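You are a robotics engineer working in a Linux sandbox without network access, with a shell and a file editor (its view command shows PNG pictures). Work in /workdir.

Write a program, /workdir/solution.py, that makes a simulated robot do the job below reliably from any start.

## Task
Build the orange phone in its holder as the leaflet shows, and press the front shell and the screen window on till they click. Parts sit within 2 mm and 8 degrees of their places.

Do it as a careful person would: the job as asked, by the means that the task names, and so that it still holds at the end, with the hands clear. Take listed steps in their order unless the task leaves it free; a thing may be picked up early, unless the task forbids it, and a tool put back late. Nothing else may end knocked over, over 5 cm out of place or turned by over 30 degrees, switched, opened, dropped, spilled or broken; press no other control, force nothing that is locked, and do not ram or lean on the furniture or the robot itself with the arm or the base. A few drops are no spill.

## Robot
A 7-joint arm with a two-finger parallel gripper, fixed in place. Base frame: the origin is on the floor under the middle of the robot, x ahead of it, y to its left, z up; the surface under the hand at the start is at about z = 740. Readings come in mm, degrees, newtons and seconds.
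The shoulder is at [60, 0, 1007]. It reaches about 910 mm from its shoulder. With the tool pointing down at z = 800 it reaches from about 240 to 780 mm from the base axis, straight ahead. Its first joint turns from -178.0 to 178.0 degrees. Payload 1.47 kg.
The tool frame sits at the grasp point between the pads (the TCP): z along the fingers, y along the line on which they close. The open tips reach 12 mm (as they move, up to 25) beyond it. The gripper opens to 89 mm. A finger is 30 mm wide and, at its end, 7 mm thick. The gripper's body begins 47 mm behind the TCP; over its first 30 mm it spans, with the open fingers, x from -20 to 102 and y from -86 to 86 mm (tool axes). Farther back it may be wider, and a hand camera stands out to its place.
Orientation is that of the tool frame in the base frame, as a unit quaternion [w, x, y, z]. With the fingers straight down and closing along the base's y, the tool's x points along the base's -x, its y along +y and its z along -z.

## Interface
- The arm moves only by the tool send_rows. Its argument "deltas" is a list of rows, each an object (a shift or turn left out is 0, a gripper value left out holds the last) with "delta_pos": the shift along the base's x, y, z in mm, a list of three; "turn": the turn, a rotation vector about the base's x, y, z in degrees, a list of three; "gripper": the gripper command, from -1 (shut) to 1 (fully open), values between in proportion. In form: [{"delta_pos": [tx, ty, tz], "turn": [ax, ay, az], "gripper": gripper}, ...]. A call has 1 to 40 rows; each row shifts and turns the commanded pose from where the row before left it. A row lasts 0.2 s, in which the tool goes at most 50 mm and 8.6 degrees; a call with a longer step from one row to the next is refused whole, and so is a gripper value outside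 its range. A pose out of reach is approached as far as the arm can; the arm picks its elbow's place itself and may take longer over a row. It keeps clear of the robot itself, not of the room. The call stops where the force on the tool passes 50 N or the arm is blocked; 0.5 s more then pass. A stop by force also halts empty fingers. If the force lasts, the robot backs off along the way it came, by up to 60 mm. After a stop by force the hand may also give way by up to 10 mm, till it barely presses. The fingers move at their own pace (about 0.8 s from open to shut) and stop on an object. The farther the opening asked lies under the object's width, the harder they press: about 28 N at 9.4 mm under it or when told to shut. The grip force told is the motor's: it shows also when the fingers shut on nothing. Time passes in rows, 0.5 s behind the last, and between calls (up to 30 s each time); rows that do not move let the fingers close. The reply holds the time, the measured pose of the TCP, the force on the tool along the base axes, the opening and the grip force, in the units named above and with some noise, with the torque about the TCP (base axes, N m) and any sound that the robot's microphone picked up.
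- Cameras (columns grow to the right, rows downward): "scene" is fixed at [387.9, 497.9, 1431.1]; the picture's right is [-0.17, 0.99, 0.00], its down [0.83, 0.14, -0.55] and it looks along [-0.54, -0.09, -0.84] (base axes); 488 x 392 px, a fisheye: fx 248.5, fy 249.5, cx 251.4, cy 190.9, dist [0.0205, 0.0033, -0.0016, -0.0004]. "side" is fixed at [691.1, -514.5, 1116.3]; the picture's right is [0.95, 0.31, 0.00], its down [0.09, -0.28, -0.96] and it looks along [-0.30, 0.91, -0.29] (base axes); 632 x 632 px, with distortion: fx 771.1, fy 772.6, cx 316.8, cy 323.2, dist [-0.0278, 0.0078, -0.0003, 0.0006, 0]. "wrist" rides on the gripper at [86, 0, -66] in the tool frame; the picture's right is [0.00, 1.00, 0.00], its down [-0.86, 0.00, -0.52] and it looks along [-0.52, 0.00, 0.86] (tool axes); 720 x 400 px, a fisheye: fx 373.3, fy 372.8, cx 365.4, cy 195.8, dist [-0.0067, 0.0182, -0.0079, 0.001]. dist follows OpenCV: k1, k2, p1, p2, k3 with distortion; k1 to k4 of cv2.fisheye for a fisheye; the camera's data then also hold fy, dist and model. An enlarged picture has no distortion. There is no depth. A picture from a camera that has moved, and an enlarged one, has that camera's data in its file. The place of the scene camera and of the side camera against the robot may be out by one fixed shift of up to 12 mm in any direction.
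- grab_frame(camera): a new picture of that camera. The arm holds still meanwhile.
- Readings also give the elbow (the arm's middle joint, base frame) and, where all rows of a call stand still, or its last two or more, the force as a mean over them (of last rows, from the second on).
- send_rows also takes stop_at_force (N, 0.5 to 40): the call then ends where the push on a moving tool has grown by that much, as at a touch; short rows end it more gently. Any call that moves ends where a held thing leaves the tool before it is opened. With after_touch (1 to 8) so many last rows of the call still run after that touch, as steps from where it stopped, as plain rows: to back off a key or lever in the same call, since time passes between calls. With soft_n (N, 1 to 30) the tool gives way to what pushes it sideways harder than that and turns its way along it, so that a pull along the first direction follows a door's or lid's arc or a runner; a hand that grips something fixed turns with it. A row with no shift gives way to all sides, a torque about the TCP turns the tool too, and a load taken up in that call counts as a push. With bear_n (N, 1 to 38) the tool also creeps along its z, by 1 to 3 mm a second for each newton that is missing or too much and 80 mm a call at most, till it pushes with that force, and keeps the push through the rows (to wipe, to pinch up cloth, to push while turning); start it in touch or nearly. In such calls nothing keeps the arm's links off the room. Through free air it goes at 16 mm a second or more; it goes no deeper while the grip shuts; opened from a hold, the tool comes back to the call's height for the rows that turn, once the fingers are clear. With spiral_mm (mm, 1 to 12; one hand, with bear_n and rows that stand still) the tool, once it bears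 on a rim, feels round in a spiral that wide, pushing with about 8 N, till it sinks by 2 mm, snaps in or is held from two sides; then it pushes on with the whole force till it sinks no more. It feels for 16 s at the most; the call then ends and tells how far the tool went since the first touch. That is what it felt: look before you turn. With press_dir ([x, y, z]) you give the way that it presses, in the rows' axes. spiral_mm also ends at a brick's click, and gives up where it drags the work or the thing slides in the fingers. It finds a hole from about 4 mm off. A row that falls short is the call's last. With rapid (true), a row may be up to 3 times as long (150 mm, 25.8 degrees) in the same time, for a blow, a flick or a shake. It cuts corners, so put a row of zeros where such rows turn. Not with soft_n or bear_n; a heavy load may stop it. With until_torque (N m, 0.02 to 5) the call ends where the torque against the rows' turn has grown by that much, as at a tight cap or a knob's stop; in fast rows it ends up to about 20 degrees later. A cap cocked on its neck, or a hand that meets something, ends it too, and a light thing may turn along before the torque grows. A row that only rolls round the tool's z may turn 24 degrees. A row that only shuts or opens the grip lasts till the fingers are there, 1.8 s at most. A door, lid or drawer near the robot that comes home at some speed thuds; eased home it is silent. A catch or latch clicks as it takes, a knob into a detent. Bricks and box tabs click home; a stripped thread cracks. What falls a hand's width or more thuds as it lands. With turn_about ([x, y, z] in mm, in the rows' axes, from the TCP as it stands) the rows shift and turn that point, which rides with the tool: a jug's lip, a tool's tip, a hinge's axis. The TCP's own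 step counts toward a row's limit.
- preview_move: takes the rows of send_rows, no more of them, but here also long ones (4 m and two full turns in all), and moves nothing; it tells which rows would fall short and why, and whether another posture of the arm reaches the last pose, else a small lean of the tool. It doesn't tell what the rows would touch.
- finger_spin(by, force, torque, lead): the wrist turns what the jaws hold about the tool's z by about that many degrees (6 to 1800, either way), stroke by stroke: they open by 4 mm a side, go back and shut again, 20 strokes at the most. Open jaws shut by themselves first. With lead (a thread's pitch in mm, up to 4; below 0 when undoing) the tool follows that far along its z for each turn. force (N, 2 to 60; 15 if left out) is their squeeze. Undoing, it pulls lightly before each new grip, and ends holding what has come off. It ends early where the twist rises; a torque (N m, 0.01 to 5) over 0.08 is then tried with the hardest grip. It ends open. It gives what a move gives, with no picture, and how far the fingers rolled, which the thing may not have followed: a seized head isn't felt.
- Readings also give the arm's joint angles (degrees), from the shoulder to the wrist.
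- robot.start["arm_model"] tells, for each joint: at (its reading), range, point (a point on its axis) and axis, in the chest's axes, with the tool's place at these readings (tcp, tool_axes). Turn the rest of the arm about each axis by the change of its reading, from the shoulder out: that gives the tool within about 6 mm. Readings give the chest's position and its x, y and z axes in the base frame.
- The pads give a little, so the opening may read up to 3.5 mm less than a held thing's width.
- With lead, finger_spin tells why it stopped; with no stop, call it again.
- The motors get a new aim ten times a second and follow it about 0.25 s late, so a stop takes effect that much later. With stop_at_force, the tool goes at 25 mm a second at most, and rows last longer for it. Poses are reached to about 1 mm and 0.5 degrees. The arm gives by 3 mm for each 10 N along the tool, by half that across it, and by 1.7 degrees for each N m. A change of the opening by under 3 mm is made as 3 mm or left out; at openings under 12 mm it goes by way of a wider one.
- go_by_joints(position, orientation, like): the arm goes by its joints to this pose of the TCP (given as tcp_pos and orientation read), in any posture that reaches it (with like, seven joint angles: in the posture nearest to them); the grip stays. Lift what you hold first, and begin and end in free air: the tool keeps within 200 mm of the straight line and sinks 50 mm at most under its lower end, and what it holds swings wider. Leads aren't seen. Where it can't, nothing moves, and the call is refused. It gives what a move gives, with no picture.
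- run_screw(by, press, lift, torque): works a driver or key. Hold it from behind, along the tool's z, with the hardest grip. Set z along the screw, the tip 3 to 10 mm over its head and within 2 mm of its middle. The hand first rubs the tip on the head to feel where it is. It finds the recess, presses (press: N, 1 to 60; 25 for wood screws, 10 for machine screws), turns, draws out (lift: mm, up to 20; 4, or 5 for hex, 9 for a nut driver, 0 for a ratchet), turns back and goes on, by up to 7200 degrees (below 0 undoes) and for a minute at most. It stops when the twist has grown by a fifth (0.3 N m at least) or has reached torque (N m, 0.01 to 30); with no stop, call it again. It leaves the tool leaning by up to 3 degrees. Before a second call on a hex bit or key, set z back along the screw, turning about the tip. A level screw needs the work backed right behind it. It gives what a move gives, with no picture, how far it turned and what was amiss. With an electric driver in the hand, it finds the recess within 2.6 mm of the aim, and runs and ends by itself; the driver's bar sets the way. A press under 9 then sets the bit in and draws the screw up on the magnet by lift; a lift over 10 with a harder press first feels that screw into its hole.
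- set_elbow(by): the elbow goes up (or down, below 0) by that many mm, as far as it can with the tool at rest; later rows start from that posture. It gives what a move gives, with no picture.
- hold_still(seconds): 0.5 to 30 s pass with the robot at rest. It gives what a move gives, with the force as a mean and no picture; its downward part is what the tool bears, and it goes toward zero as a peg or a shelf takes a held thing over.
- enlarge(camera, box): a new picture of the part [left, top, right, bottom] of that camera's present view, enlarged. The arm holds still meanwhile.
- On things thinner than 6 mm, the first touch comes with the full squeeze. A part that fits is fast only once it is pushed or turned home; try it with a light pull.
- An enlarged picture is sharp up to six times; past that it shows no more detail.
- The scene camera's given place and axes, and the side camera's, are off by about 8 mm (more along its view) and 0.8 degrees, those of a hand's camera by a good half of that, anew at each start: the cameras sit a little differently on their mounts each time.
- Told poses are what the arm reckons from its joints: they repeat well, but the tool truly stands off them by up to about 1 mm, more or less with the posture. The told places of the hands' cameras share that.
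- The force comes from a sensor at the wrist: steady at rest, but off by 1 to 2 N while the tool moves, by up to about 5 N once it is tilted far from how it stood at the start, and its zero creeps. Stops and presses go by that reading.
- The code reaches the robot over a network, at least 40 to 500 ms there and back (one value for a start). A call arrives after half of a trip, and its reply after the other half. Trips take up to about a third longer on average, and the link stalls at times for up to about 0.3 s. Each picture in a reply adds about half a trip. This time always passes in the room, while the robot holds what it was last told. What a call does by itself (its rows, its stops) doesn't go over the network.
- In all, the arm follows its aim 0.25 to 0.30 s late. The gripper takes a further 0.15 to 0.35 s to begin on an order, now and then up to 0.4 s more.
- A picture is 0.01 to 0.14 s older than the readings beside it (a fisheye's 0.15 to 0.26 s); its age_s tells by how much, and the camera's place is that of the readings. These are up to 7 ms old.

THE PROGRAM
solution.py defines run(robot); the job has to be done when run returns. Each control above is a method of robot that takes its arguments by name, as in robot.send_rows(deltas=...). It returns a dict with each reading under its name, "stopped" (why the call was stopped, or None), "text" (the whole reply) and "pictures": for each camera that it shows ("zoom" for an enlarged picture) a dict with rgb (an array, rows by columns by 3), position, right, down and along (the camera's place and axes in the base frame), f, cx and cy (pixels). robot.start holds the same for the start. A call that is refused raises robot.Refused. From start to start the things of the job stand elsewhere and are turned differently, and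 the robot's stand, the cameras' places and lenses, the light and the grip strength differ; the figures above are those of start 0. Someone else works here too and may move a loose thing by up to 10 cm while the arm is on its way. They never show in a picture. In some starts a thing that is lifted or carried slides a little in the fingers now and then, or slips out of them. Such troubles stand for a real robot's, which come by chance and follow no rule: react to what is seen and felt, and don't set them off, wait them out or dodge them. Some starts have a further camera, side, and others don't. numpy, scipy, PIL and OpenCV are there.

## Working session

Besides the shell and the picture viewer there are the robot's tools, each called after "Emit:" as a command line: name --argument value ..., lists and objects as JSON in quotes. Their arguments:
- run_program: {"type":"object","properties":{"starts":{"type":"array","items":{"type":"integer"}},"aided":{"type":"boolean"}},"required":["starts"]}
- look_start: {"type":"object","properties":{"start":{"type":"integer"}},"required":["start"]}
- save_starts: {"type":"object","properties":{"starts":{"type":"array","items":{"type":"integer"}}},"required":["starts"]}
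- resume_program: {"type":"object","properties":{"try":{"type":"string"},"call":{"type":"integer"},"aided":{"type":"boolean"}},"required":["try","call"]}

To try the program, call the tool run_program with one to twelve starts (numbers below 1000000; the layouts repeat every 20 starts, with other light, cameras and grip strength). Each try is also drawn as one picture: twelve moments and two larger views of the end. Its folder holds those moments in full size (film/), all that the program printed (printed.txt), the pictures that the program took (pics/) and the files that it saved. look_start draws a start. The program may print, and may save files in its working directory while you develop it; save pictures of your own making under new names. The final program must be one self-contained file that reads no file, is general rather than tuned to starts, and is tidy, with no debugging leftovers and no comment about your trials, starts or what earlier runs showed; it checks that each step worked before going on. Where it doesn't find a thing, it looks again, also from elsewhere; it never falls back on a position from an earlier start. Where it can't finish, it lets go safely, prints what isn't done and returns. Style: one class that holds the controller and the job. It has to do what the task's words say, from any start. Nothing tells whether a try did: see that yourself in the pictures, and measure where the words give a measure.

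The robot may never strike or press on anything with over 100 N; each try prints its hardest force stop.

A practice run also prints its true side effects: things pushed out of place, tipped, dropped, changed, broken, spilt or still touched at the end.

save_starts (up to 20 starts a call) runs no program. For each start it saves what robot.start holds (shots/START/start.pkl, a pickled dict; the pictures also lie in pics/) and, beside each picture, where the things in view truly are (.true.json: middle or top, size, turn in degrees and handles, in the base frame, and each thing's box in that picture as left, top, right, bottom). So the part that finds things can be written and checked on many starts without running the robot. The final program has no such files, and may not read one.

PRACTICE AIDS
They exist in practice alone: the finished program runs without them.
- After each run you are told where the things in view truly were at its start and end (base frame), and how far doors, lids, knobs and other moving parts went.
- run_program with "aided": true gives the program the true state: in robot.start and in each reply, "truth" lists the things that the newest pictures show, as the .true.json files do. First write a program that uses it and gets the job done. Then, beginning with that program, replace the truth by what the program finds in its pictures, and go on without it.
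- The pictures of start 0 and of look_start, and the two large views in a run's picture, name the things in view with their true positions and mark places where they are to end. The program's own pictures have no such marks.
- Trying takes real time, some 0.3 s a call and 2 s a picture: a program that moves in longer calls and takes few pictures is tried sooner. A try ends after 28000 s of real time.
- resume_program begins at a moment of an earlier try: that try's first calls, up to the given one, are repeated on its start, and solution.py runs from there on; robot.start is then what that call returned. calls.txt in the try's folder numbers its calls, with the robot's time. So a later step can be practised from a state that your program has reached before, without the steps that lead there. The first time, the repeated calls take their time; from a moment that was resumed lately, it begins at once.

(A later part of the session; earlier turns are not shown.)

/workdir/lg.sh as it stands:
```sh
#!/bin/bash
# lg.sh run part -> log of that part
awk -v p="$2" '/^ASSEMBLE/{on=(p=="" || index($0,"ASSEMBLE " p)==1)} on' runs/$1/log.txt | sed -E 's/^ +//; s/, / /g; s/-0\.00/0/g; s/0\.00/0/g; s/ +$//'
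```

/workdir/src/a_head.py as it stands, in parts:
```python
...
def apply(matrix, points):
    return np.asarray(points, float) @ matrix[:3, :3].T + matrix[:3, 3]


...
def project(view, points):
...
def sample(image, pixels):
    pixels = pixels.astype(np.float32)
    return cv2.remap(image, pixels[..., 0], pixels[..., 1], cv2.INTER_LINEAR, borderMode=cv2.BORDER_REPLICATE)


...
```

View /workdir/v/a.png

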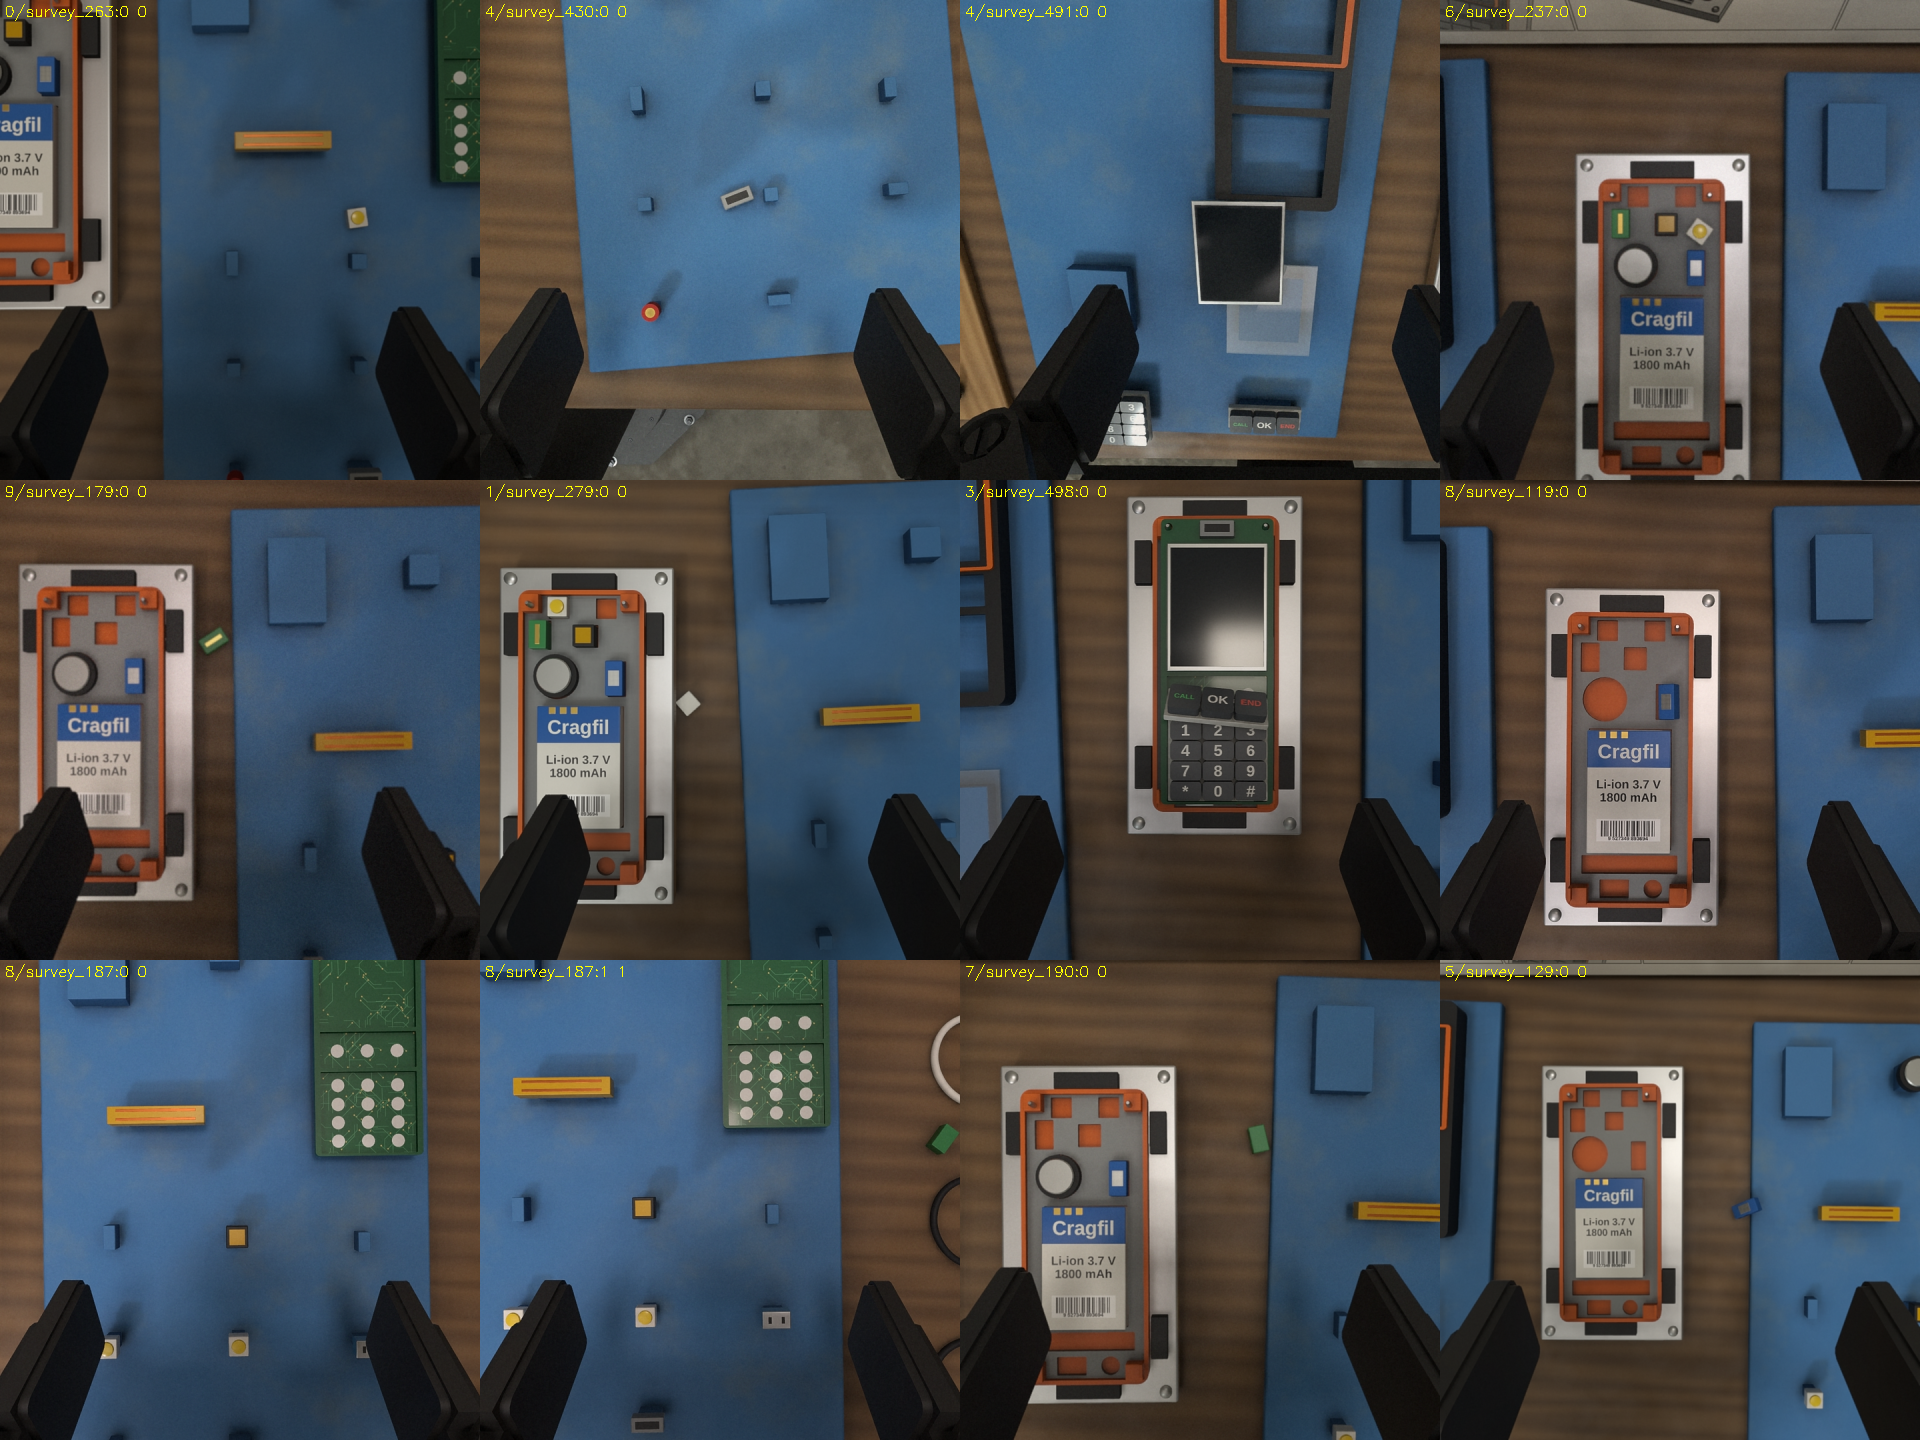

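```bash
cd /workdir; python sm.py 025_start96 -p housing cell motor | cut -c1-330; ./lg.sh 025_start96 cell | grep -v -E "^[0-9]+ send.*o=[0-9.]+$|^state|fit#.*holder" | sed -n 12,48p | cut -c1-190
```

```text
housing
  96   PT(1.3,10,-0.9) T[-0.2 0.1 0.2] | #22 f0.99 (0.1 0.0 -0) proud 0.24 ok
cell
  96   PT(3.7,20,-0.8) F[0.1 0.3 0.7] W[-0.3 -0.2 -0.1] | #38 f0.19 (-2.9 1.8 -4) NO
  96   x S1 PF x S1 PF
motor
  96   PT(3.2,25,0.2) T[-0.9 -0.0 5.9] T[0.5 0.2 5.8] T[-0.3 -0.4 5.9] T[-0.0 0.7 5.8] T[-0.6 0.1 6.0] T[-0.3 -0.1 5.9] T[-0.2 0.8 5.9] T[-0.1 -0.6 6.0] T[-0.2 0.2 6.0] | #100 f0.75 (-1.0 -1.6 0) proud 5.88 RUB | #103 f0.58 (1.4 -0.4 -0) proud 6.03 RUB | #106 f0.67 (-0.9 -1.3 0) proud 5.79 RUB | #109 f0.58 (0.9 -0.8 -0) proud 5.
  96   PT(3.4,25,0.0) T[-0.3 0.0 5.7] T[0.1 -0.4 5.6] T[0.2 -0.1 5.3] T[0.2 -0.1 5.6] T[-0.5 -0.7 5.4] T[0.6 0.1 5.4] T[-0.3 0.4 5.5] T[-0.7 -1.2 5.5] T[0.8 -0.2 5.5] T[-0.7 0.4 5.4] T[-0.4 -0.7 5.3] T[0.1 0.6 5.5] | #155 f0.65 (-1.0 -1.4 0) proud 5.76 RUB | #158 f0.62 (0.3 -0.3 0) proud 6.08 RUB | #161 f0.63 (0.1 -0.6 0) proud 
  96   PT(3.4,25,0.0) T[0.0 -0.3 4.6] T[0.2 -0.6 5.1] T[0.0 0.1 5.0] T[-0.1 -0.3 5.0] T[-0.3 -0.1 4.8] T[-0.1 -0.3 4.8] T[-0.4 0.4 4.7] T[-0.0 -0.9 4.5] T[0.1 -0.1 4.6] | #201 f0.64 (-0.3 -1.3 -1) proud 6.05 RUB | #204 f0.61 (0.7 -0.9 -1) proud 6.06 RUB | #207 f0.58 (-0.3 0.1 -1) proud 5.80 RUB | #210 f0.58 (0.5 -0.3 -1) proud 6
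fit#27 cell f=0.74 d=[0 -0.02 -0.05] [0 0 0] at [120.29 81.43 2.99] [0 0 1.57]
fit#28 cell f=0.78 d=[0.04 0.14 0.71] [1.69 0.22 -0.12] at [120.33 81.59 3.75] [1.69 0.24 1.44]
inspect [120.27 81.07 2.18][0 0 1.56]
PICK cell
71 send t=182.5 p=[678.1 309.7 772.6] F=[-0.2 0.0 0.4] o=48.0  T36
touch True tip -4.06 proud -12.06
fit#29 cell f=0.74 d=[0.02 0.33 0] [0 0 0.01] at [120.29 81.41 2.94] [0 0 1.57]
72 send t=185.5 p=[679.0 309.7 784.2] F=[0.1 -0.2 -0.4] o=48.0 [-18 67 61 85 -66 46 11]
pick True low 3.70 lean 20 dz -0.76
INSERT cell
TRUE [120.53 81.43 20.04] yaw 2 tilt 0 [767.0 773.0]
fit#30 cell f=0.74 d=[-0.11 -0.01 0] [0 0 -0.01] at [120.71 81.50 17.15] [0.05 0.06 1.57]
fit#31 cell f=0.84 d=[0.07 0.36 1.07] [1.66 0.27 -0.12] at [120.78 81.87 18.22] [1.70 0.35 1.45]
76 send t=195.3 p=[526.6 327.5 799.3] F=[0.3 -0.4 -0.6] o=38.0 [-27 50 65 117 -73 37 35]
TRUE [0.63 -13.70 21.04] yaw 1 tilt 0 [768.0 774.0]
fit#32 cell f=0.75 d=[-0.02 0.01 0] [0 0 -0.01] at [0.57 -14.01 17.79] [0.10 -0.03 0.47]
fit#33 cell f=0.86 d=[0.09 0.40 1.12] [1.74 0.33 -0.15] at [0.65 -13.61 18.91] [1.84 0.30 0.32]
TRUE [0.63 -13.70 21.04] yaw 1 tilt 0 [768.0 774.0]
fit#35 housing f=0.93 d=[-0.01 -0.05 0] [0 0 0] at [0.04 -0.02 0] [0 0 -0.09]
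touch False part-seat [0.13 0.26 0.72] [0.08 -0.04 0.05]
83 send t=209.8 p=[525.9 328.1 783.3] F=[1.1 -0.4 2.7] o=38.0 [-25 51 62 117 -75 35 38]
touch Wiggle part-seat [-0.34 -0.18 -0.09] [0.18 -0.08 0.04]
insert True
RELEASE cell
CHECK cell
87 send t=217.8 p=[524.2 326.2 800.0] F=[0.2 -0.3 -0.6] o=88.8 [-29 47 61 122 -90 24 50]
TRUE [15.48 -13.03 9.12] yaw -6 tilt 5 [754.0 764.0]
fit#37 housing f=0.05 d=[0.06 0.20 0] [0 0 -0.03] at [0.09 0.18 0] [0 0 -0.12]
fit#38 cell f=0.19 d=[-2.91 1.77 0] [0 0 -4.21] at [-2.89 -12.24 2.00] [0 0 -4.30]
check False
INSPECT cell
89 send t=221.6 p=[562.0 294.0 802.7] F=[0.1 -0.5 -0.5] o=88.8 [-28 51 64 111 -64 43 24]
TRUE [15.37 -13.09 8.87] yaw -6 tilt 5 [754.0 764.0]
fit#39 cell f=0.63 d=[8.06 0.32 0] [0 0 -8.44] at [7.63 -13.95 1.67] [0.19 -0.06 -8.48]
fit#40 cell f=0.56 d=[-0.56 -0.29 -0.58] [0 0 -0.90] at [7.03 -14.16 1.09] [0.19 -0.06 -9.38]
fit#41 cell f=0.80 d=[2.44 2.10 3.63] [2.73 -3.19 1.58] at [10.35 -12.25 5.31] [2.67 -3.45 -6.90]
91 send t=225.6 p=[534.3 322.6 805.7] F=[0.2 -0.2 -0.4] o=88.8 [-23 46 62 116 -71 41 43]
```

```bash
cd /workdir; ./lg.sh 025_start99 "charging" | grep -v -E "^state|fit#.*(holder|housing)" | sed -n 4,50p | cut -c1-150; echo; ./lg.sh 025_start84 mouthpiece | head -12 | cut -c1-250;  ./lg.sh 025_start84 screen | sed -n 8,30p | cut -c1-150
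```

```text
317 send t=711.7 p=[485.5 85.6 805.1] F=[0.2 0.4 0.6] o=88.8 [-59 32 80 139 -78 55 122]
TRUE [240.36 -109.80 5.70] yaw -0 tilt 0 [753.0 759.0]
fit#142 charging connector f=0.52 d=[-0.01 0.35 0] [0 0 -0.10] at [240.47 -109.65 2.70] [0 0 -0.02]
fit#143 charging connector f=0.69 d=[0.23 0.12 -8.16] [0 0 -0.08] at [240.71 -109.53 -5.47] [0 0 -0.10]
fit#144 charging connector f=0.87 d=[0.15 -1.10 0.32] [-12.85 -1.73 -0.21] at [240.85 -110.63 -5.15] [-12.86 -1.72 -0.31]
319 send t=715.4 p=[525.3 55.2 796.3] F=[0.3 0.2 0.8] o=88.8 [-43 38 67 126 -74 68 111]
TRUE [240.36 -109.80 5.70] yaw -0 tilt 0 [753.0 759.0]
fit#145 charging connector f=0.59 d=[-3.16 -2.03 0] [0 0 0.19] at [237.68 -112.61 -4.79] [-12.86 -1.70 -0.13]
fit#146 charging connector f=0.70 d=[1.32 -0.05 3.39] [0 0 0.10] at [238.89 -111.90 -1.43] [-12.86 -1.69 -0.02]
fit#147 charging connector f=0.85 d=[1.06 -0.03 2.79] [2.12 -0.20 0.03] at [239.87 -111.31 1.32] [-10.74 -1.89 0.06]
inspect [240.69 -110.76 3.78][-10.74 -1.89 0.06]
PICK charging connector
321 send t=717.9 p=[523.4 54.7 801.1] F=[0.3 0.4 0.7] o=17.9
322 send t=719.1 p=[524.4 54.6 794.1] F=[0.3 0.2 0.8] o=17.9
323 send t=725.3 p=[524.6 55.2 777.8] F=[0.5 0.1 1.4] o=17.9  T28
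touch True tip -1.11 proud -9.11
324 send t=727.9 p=[524.6 54.8 785.5] F=[0.3 0.5 0.6] o=17.9
325 send t=729.4 p=[524.6 54.8 785.6] F=[0.5 0.3 0.8] o=0.0
326 send t=731.0 p=[524.7 54.8 785.7] F=[0.5 0.3 0.8] o=17.9
pick False
RELEASE charging connector
327 send t=732.6 p=[524.4 54.9 803.7] F=[0.4 0.4 0.8] o=17.9
INSPECT charging connector
328 send t=736.3 p=[489.4 89.6 805.8] F=[0.4 0.3 1.1] o=88.8 [-45 34 73 132 -72 67 116]
TRUE [256.62 -111.95 -1.30] yaw 14 tilt 0 [746.0 752.0]
fit#148 charging connector f=0.24 d=[8.48 -1.20 0] [0 0 -3.80] at [249.16 -111.90 4.28] [-10.67 -2.24 -3.72]
fit#149 charging connector f=0.29 d=[0.60 0.21 -4.37] [0 0 -1.19] at [249.92 -112.54 -0.02] [-10.65 -2.35 -4.90]
fit#150 charging connector f=0.29 d=[0.54 0.32 -4.68] [0.95 0.90 -1.15] at [249.88 -112.49 -0.36] [-9.67 -1.48 -4.93]
inspect None
SURVEY 1
330 send t=742.0 p=[492.6 28.9 870.1] F=[-0.4 0.6 -0.5] o=88.8 [-102 60 92 146 -67 36 -6]
TRUE [256.62 -111.95 -1.30] yaw 14 tilt 0 [746.0 752.0]
cand [('1.14' '[256.22 -111.80]' 12) ('0.92' '[182.78 -156.82]' 1)]
INSPECT charging connector
332 send t=747.1 p=[492.6 28.9 870.1] F=[-0.5 0.5 -0.6] o=88.8
333 go_b t=748.6 p=[492.8 29.1 870.2] F=[-0.8 0.6 -0.4] o=88.8 [-104 40 94 150 -42 21 -23]
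334 send t=753.2 p=[496.1 74.0 805.3] F=[0.3 0.5 0.6] o=88.8 [-106 -12 119 147 -37 12 83]
TRUE [256.62 -111.95 -1.30] yaw 14 tilt 0 [746.0 752.0]
fit#151 charging connector f=0.28 d=[0.30 0.48 0] [0 0 4.74] at [256.41 -111.27 2.70] [0 0 16.78]
fit#152 charging connector f=0.62 d=[-0.20 -1.14 -15.51] [0 0 -2.27] at [256.55 -112.43 -12.82] [0 0 14.50]
fit#153 charging connector f=0.85 d=[0.16 -0.23 0.07] [-4.65 -1.77 0.07] at [256.76 -112.60 -12.75] [-4.41 -2.35 14.56]
336 send t=756.0 p=[495.5 74.6 881.7] F=[0.2 0.4 0.6] o=88.8
337 go_b t=758.3 p=[496.4 73.7 882.4] F=[0.0 0.4 0.6] o=88.8 [-80 40 102 140 -75 61 101]
338 send t=761.6 p=[531.2 40.1 789.6] F=[0.3 0.5 0.8] o=88.8 [-61 41 74 135 -91 56 104]
TRUE [256.62 -111.95 -1.30] yaw 14 tilt 0 [746.0 752.0]
fit#154 charging connector f=0.62 d=[-2.47 -0.06 0] [0 0 0.10] at [254.38 -113.28 -12.82] [-4.41 -2.35 14.66]
fit#155 charging connector f=0.90 d=[2.87 -0.13 7.91] [0 0 -0.08] at [256.80 -112.12 -4.84] [-4.41 -2.35 14.58]

ASSEMBLE mouthpiece
state 285
cand [('1.35' '[132.91 -157.81]' 0) ('0.76' '[246.83 -98.30]' 0) ('0.74' '[-118.65 -152.55]' 0)]
INSPECT mouthpiece
inspect None
SURVEY 1
286 send t=645.3 p=[524.2 -100.0 979.7] F=[-0.1 -0.2 0.4] o=0.0
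287 go_b t=651.2 p=[524.7 -99.6 979.8] F=[-0.1 -0.1 0.4] o=0.0 [90 45 -115 137 70 54 -62]
288 send t=656.5 p=[273.2 -223.3 859.4] F=[0.0 -0.2 0.4] o=88.8 [84 38 -142 167 70 53 -112]
TRUE [133.95 -156.83 5.79] yaw 5 tilt 0 [753.0 759.0]
cand [('1.46' '[132.50 -157.47]' 0) ('0.78' '[247.12 -98.36]' 0) ('0.54' '[186.02 -154.00]' 0)]
INSPECT mouthpiece
fit#206 screen f=0.85 d=[0.04 0.10 0.17] [0 0 -0.02] at [-221.95 -74.55 3.44] [0 0 -2.27]
fit#207 screen f=0.88 d=[-0.09 -0.13 -0.17] [-0.36 0.35 0.04] at [-222.10 -74.77 3.10] [-0.35 0.35 -2.21]
457 send t=1048.7 p=[393.8 132.0 800.3] F=[0.5 -0.1 0.0] o=88.8 [119 109 -97 152 98 101 -28]
TRUE [-222.37 -74.00 5.27] yaw -2 tilt 0 [753.0 757.0]
fit#208 screen f=0.97 d=[0.17 0.80 0] [0 0 0.01] at [-221.80 -73.85 3.27] [0 0 -2.23]
fit#209 screen f=0.97 d=[0.01 0.04 0.08] [0 0 -0.02] at [-221.80 -73.81 3.35] [0 0 -2.25]
fit#210 screen f=0.97 d=[0.01 0.03 0.05] [0 0.20 -0.07] at [-221.79 -73.82 3.32] [0.01 0.20 -2.30]
inspect [-221.79 -74.05 3.60][0 0 -2.23]
PICK screen
459 send t=1050.9 p=[394.6 131.5 796.5] F=[0.3 -0.1 -0.2] o=54.0
460 send t=1052.1 p=[394.4 130.8 789.8] F=[0.1 0.0 -0.1] o=54.0
461 send t=1060.5 p=[394.1 131.2 780.0] F=[0.4 -0.2 0.0] o=54.0
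touch True tip 5.99 proud -7.51
fit#211 screen f=0.51 d=[0.44 1.26 0] [0 0 -0.04] at [-221.30 -72.80 5.98] [0 0 -2.27]
462 send t=1062.8 p=[395.8 130.6 783.5] F=[0.4 -0.1 -0.2] o=54.0
463 send t=1064.8 p=[394.7 131.1 783.7] F=[0.3 -0.1 -0.1] o=54.0
464 send t=1066.8 p=[395.7 130.6 783.3] F=[0.3 0.1 0.0] o=54.0
465 send t=1068.8 p=[395.6 130.6 783.1] F=[0.2 -0.1 -0.3] o=54.0
466 send t=1070.2 p=[395.6 130.7 783.5] F=[0.6 0.2 0.9] o=34.0
467 send t=1071.6 p=[395.5 130.8 782.6] F=[0.2 -0.4 -0.2] o=54.0
pick False
RELEASE screen
468 send t=1073.3 p=[394.8 130.9 801.0] F=[0.1 -0.1 -0.2] o=54.0
```

```bash
cd /workdir; ./lg.sh 025_start96 cell | grep -E "^8[0-7] " | cut -c1-150; python vf.py 025_start96 35 37 -c 2 -s 600 -z 25 -n 1; cp v/a.png v/b.png; python vf.py 025_start99 142 145 151 157 177 -c 5 -s 380 -z 8
```

```text
80 send t=200.4 p=[526.7 327.9 787.4] F=[0.1 -0.5 -0.3] o=38.0
81 send t=202.4 p=[526.4 328.0 786.2] F=[0.1 -0.4 -0.3] o=38.0
82 send t=204.8 p=[526.6 328.1 784.1] F=[-0.1 -0.3 -0.1] o=38.0
83 send t=209.8 p=[525.9 328.1 783.3] F=[1.1 -0.4 2.7] o=38.0 [-25 51 62 117 -75 35 38]
84 send t=211.1 p=[525.9 328.1 783.3] F=[1.1 -0.6 2.7] o=38.0
85 send t=212.9 p=[525.8 328.2 782.0] F=[0.4 -0.7 -0.5] o=39.6
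86 send t=214.6 p=[525.9 328.2 800.6] F=[0.1 -0.8 -1.1] o=39.6
87 send t=217.8 p=[524.2 326.2 800.0] F=[0.2 -0.3 -0.6] o=88.8 [-29 47 61 122 -90 24 50]
```

View /workdir/v/b.png

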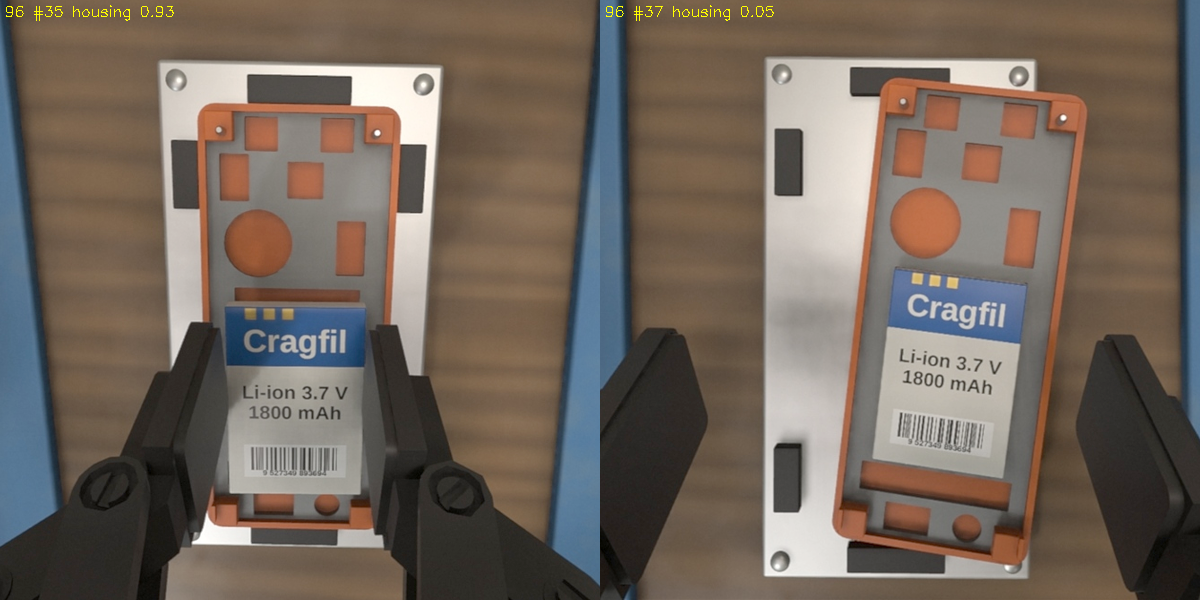

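View /workdir/v/a.png

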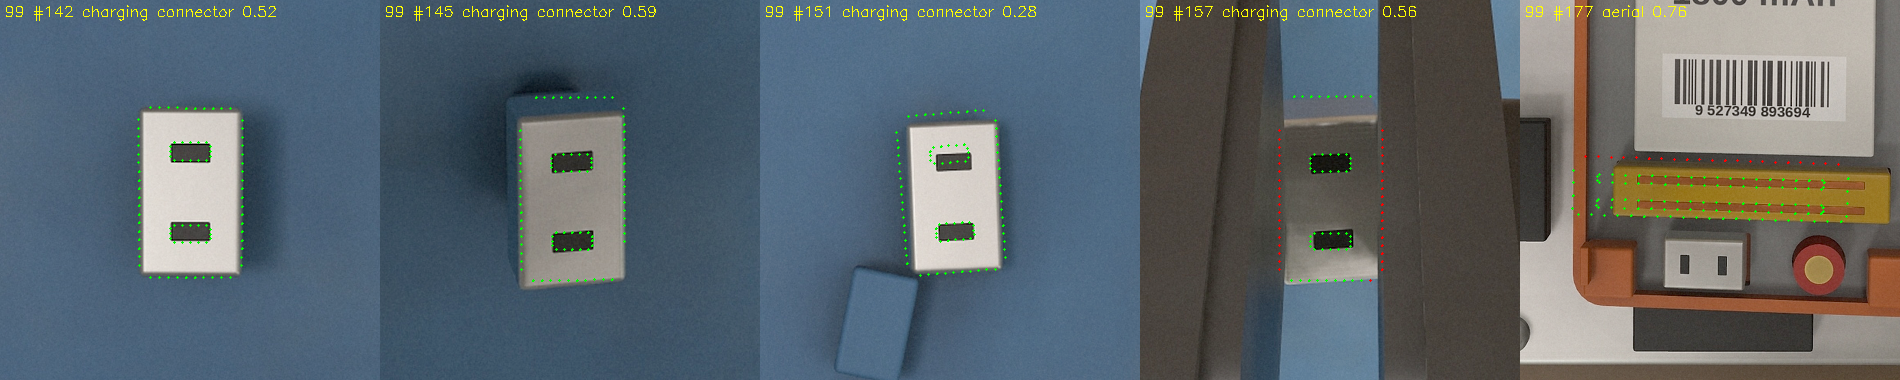

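```bash
cd /workdir; ./lg.sh 025_start99 "aerial" | grep -v -E "^state|fit#.*(holder|housing)" | sed -n 14,52p | cut -c1-150;  python t_slide.py 025_start99 2>/dev/null; python sm.py 024 025 -p aerial cell| cut -c1-110 | grep -v "^  96"
```

```text
inspect [147.45 -0.25 3.58][0 0 0.46]
PICK aerial
371 send t=826.6 p=[532.9 196.9 801.2] F=[-0.4 0.6 -0.1] o=53.5
372 send t=827.8 p=[533.0 197.8 793.8] F=[-0.2 0.5 0.0] o=53.5
373 send t=835.8 p=[533.2 197.2 772.7] F=[-0.4 0.5 0.1] o=53.5  T36
touch True tip -3.93 proud -11.93
fit#170 aerial f=0.99 d=[-0.02 -0.27 0] [0 0 0] at [147.43 -0.52 3.07] [0 0 0.46]
374 send t=838.6 p=[533.1 196.8 784.7] F=[-0.3 0.5 -0.6] o=53.5 [-54 53 69 130 -84 29 28]
375 send t=840.6 p=[533.1 196.7 784.7] F=[-0.5 0.6 -0.2] o=53.5
376 send t=842.6 p=[533.1 196.8 783.6] F=[-0.2 0.6 -0.3] o=53.5
377 send t=844.5 p=[533.2 196.7 784.6] F=[-0.6 0.5 -0.3] o=53.5
378 send t=846.5 p=[533.3 196.5 783.7] F=[-0.5 0.5 -0.1] o=53.5
379 send t=848.4 p=[533.3 196.4 785.0] F=[-0.3 0.5 -0.1] o=53.5
380 send t=850.4 p=[532.2 197.2 784.6] F=[-0.3 0.6 -0.4] o=53.5
381 send t=851.8 p=[532.5 197.1 783.5] F=[-0.2 0.5 -0.1] o=44.0
382 send t=854.1 p=[532.0 196.4 798.8] F=[-0.5 0.4 -0.3] o=44.0
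pick True low 2.54 lean 25 dz 0.51
INSERT aerial
TRUE [146.68 -1.35 20.76] yaw -0 tilt 0 [768.0 774.0]
fit#171 aerial f=0.96 d=[-0.02 0.30 0] [0 0 0] at [147.33 -0.95 18.17] [-0.05 0.15 0.43]
384 send t=859.1 p=[394.5 266.7 797.4] F=[-0.2 0.5 -0.3] o=44.0 [-53 42 79 147 -96 28 58]
TRUE [0.22 -48.46 19.76] yaw -0 tilt 0 [767.0 773.0]
fit#172 aerial f=0.77 d=[-0.03 0.03 0] [0 0 0] at [0.29 -48.46 16.97] [-0.06 0.15 0.45]
TRUE [0.22 -48.46 19.76] yaw -0 tilt 0 [767.0 773.0]
387 send t=861.6 p=[394.4 267.5 787.9] F=[-0.3 0.4 -0.1] o=44.0
388 send t=863.5 p=[394.2 267.2 785.9] F=[-0.3 0.5 -0.3] o=44.0
389 send t=865.5 p=[394.4 266.1 785.7] F=[-0.3 0.5 -0.1] o=44.0
390 send t=867.4 p=[394.4 267.3 785.9] F=[-0.4 0.6 -0.3] o=44.0
391 send t=869.4 p=[394.6 267.2 785.9] F=[-0.4 0.5 -0.3] o=44.0
392 send t=871.4 p=[394.3 266.3 785.5] F=[-0.3 0.3 -0.3] o=44.0
393 send t=873.5 p=[394.1 266.7 783.6] F=[-0.4 0.6 1.8] o=44.0
touch False part-seat [-0.16 -0.05 1.12] [-0.05 0.21 -0.07]
insert True
RELEASE aerial
394 send t=874.9 p=[393.8 266.9 782.6] F=[-1.0 0.9 1.1] o=47.6
395 send t=876.4 p=[393.9 266.0 800.3] F=[-0.3 0.5 -0.4] o=47.9
CHECK aerial
396 send t=879.2 p=[393.4 265.9 799.9] F=[-0.6 0.4 -0.1] o=88.8 [-55 42 79 149 -108 26 68]
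TRUE [3.62 -47.81 6.70] yaw -0 tilt 4 [752.0 762.0]
cell
  60   PT(3.3,20,-0.4) F[0.3 0.0 0.7] | #38 f0.70 (0.1 0.0 0) proud 0.49 ok
  61   PT(3.6,25,-1.7) F[-0.1 -0.5 1.1] | #38 f0.70 (-0.2 -0.0 0) proud 0.43 ok
  63   PT(3.7,25,0.4) F[0.1 0.5 1.0] | #38 f0.70 (0.4 0.0 0) proud -0.65 ok
  64   PT(3.3,20,-0.9) F[-0.0 0.0 1.0] | #43 f0.84 (-0.1 0.1 0) proud -0.30 ok
  66   PT(3.4,25,-1.1) F[-0.1 0.1 0.2] | #38 f0.71 (-0.3 0.3 0) proud -0.17 ok
  68   PT(3.4,25,-0.2) F[-0.5 -0.0 0.5] | #37 f0.70 (-0.2 -0.2 0) proud -0.16 ok
  70   PT(3.1,25,-0.6) F[0.4 0.1 0.9] | #45 f0.83 (-0.1 -0.5 0) proud -0.14 ok
  72   PT(3.4,20,-1.3) F[-0.0 -0.0 1.1] | #38 f0.70 (0.3 -0.2 -0) proud -0.29 ok
  74   PT(3.5,25,-0.9) F[-0.2 0.1 0.6] | #38 f0.84 (-0.2 0.0 -0) proud 0.14 ok
  75   PT(3.4,20,-0.7) F[-0.3 -0.1 0.4] | #41 f0.84 (0.1 -0.5 -0) proud -0.02 ok
  77   PT(3.3,25,-0.3) F[-0.2 0.3 0.5] | #41 f0.79 (-0.0 0.1 0) proud -0.07 ok
  79   PT(3.2,20,-1.2) F[0.0 0.4 1.2] W[-0.2 0.2 0.0] | #39 f0.70 (-0.3 0.5 0) proud 0.09 ok
  80   PT(3.3,20,-0.9) F[0.0 -0.1 0.4] | #38 f0.70 (-0.3 -0.1 0) proud -0.13 ok
  82   PT(3.5,20,-1.6) F[0.0 0.2 1.0] W[0.0 0.2 0.3] | #38 f0.80 (-0.1 -0.4 0) proud 0.24 ok
  84   PT(3.7,20,-0.6) F[0.3 -0.0 0.5] | #37 f0.70 (0.1 -0.0 -0) proud -0.08 ok
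  85   !LOST PF(2.6,15,-0.8) x S1 x x S5 PT(3.6,15,-0.3) F[-0.2 -0.1 0.8] W[0.1 -0.1 -0.4] | #54 f0.70 (-0.0 0
  86   PT(3.7,25,-0.9) F[-0.1 0.0 0.6] | #38 f0.70 (-0.1 0.4 -0) proud 0.28 ok
  87   PT(3.3,20,-0.9) T[0.0 -0.1 2.4] W[0.3 -0.1 1.0] | #44 f0.77 (0.1 0.4 0) proud 0.08 ok
  89   PT(3.5,20,0.3) F[-0.3 -0.4 1.1] W[0.2 -0.6 -0.3] | #38 f0.70 (-0.1 -0.1 -0) proud -0.03 ok
  91   PT(3.7,25,-1.0) T[0.2 0.1 1.1] W[-0.1 0.1 0.0] | #38 f0.70 (-0.4 0.6 -0) proud 0.23 ok
  93   PT(3.2,20,-0.5) F[0.0 0.4 0.8] W[-0.1 0.4 0.4] | #38 f0.70 (-0.4 0.5 -0) proud 0.04 ok
  98   PT(2.7,25,-1.2) F[-0.0 -0.2 0.7] | #38 f0.70 (-0.1 -0.2 0) proud -0.08 ok
  99   PT(3.3,20,-0.5) F[0.3 0.5 0.2] | #43 f0.70 (0.3 0.0 0) proud 0.44 ok
aerial
  60   PT(3.2,25,0.1) F[0.1 0.1 0.8] | #164 f1.00 (-0.2 -0.1 -0) proud 0.19 ok
  61   PT(3.7,25,-0.8) F[0.2 0.3 0.8] | #164 f0.93 (0.3 -0.0 0) proud 0.45 ok
  63   PT(3.6,25,-0.2) F[0.2 -0.1 0.8] | #164 f1.00 (-0.1 -0.3 -0) proud -0.85 ok
  64   PT(3.5,25,-0.3) F[-0.1 -0.1 0.6] | #169 f1.00 (-0.3 0.1 -0) proud -0.06 ok
  66   PT(3.4,25,0.6) F[0.1 -0.2 0.7] | #173 f0.92 (-0.3 -0.1 -0) proud -0.05 ok
  68   PT(3.4,25,1.0) T[-0.3 0.0 0.5] | #163 f0.99 (-0.2 -0.1 0) proud 0.03 ok
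  70   PT(2.7,25,-0.2) F[0.2 0.2 1.0] | #171 f1.00 (0.1 0.2 -0) proud -0.19 ok
  72   PT(3.5,25,-0.2) F[-0.0 0.2 0.4] | #164 f1.00 (-0.1 0.2 -0) proud -0.15 ok
  74   PT(3.5,25,1.3) T[-0.0 0.1 1.7] | #164 f0.99 (-0.2 -0.1 -0) proud -0.46 ok
  75   PT(3.1,25,-0.3) F[-0.2 0.4 1.2] | #167 f0.96 (-0.2 0.2 -1) proud -0.43 ok
  77   PT(3.5,25,-0.2) T[-0.0 0.0 1.2] | #179 f0.97 (-0.2 0.3 0) proud -0.45 ok
  79   PT(3.5,25,-0.5) F[0.5 0.1 0.6] | #165 f1.00 (-0.2 0.4 -0) proud -0.03 ok
  80   PT(3.4,25,-0.4) T[0.1 0.3 1.4] | #175 f0.92 (-0.2 0.2 1) proud -0.58 ok
  82   PT(3.1,25,-1.3) F[0.3 -0.0 1.1] | #167 f0.96 (0.4 -0.3 -0) proud 0.03 ok
  84   PT(3.6,25,0.5) F[-0.1 0.1 1.0] | #161 f1.00 (-0.3 -0.2 -0) proud 0.14 ok
  85   PT(3.2,25,-0.8) F[0.1 -0.1 0.3] | #183 f0.92 (-0.4 -0.1 -0) proud -0.20 ok
  86   PT(2.9,25,-0.4) T[0.2 -0.1 1.1] | #170 f0.95 (-0.0 0.3 0) proud -0.01 ok
  87   PT(3.5,25,-0.4) F[0.1 -0.2 0.6] | #173 f1.00 (0.2 0.2 0) proud 0.04 ok
  89   PT(3.3,25,0.6) F[0.4 -0.1 0.3] | #176 f0.99 (0.2 -0.3 -0) proud -0.67 ok
  91   PT(3.9,25,-0.7) F[0.2 -0.5 0.5] | #182 f0.96 (0.3 0.1 0) proud 0.15 ok
  93   PT(3.4,25,0.8) F[0.1 0.2 0.5] | #164 f0.96 (-0.3 0.4 0) proud -0.14 ok
  98   PT(3.5,25,-0.1) T[0.0 -0.1 0.8] | #188 f0.96 (0.4 -0.1 -0) proud -0.12 ok
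  99   PT(2.5,25,0.5) F[-0.2 -0.1 1.1] | #177 f0.76 (-1.7 0.0 -2) proud 1.66 RUB | #180 f0.76 (-0.2 -0.7 -1) p
  99   PF PF
```

```bash
cd /workdir; cat > t_nov.py <<'E'
import pickle,sys,glob
exec(open('/workdir/src/a_head.py').read())
def load(run,f,i): 
    v=pickle.load(open('runs/%s/survey_%s.pkl'%(run,f),'rb'))[i]; v['image']=v['image'].astype(np.float32); return v
def plans(run,a,b,c,z,r=150,g=.4):
    st=pickle.load(open(sorted(glob.glob('runs/%s/state_*.pkl'%run))[0],'rb')); H=st['holder']
    X,Y=np.meshgrid(np.arange(c[0]-r,c[0]+r,g),np.arange(c[1]+r,c[1]-r,-g)); P=apply(H,np.stack([X,Y,X*0+z],-1))
    return [sample(v['image'],project(v,P))*v['balance'] for v in (load(run,*a),load(run,*b))]
if __name__=='__main__':
    T=[]
    for run,a,b,c in (('025_start89',(35,2),(199,3),(165,20)),('025_start91',(39,2),(299,3),(165,20)),('025_start98',(35,2),(207,3),(165,20))):
        A,B=plans(run,a,b,c,-4); print(A.shape,load(run,*a)['image'].shape,load(run,*a)['balance'],load(run,*b)['balance'])
        L=np.log(cv2.GaussianBlur(B,(0,0),1)+12)-np.log(cv2.GaussianBlur(A,(0,0),1)+12)
        T.append(np.vstack([B,np.clip(128+L*200,0,255)]))
    cv2.imwrite('v/a.png',cv2.resize(np.hstack(T)[:,:,::-1],None,fx=.8,fy=.8,interpolation=cv2.INTER_AREA))
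E
python t_nov.py
```

```text
(750, 750, 3) (720, 720, 3) [1.2962962 1.4473684 1.5151515] [1.2280701 1.3580247 1.4150944]
(750, 750, 3) (720, 720, 3) [1.2727273 1.3253012 1.3761468] [1.1666666 1.2087913 1.2658228]
(750, 750, 3) (720, 720, 3) [1.1864407 1.2941177 1.3043479] [1.09375   1.1956521 1.2      ][ WARN:0@1.205] global loadsave.cpp:1063 imwrite_ Unsupported depth image for selected encoder is fallbacked to CV_8U.
```

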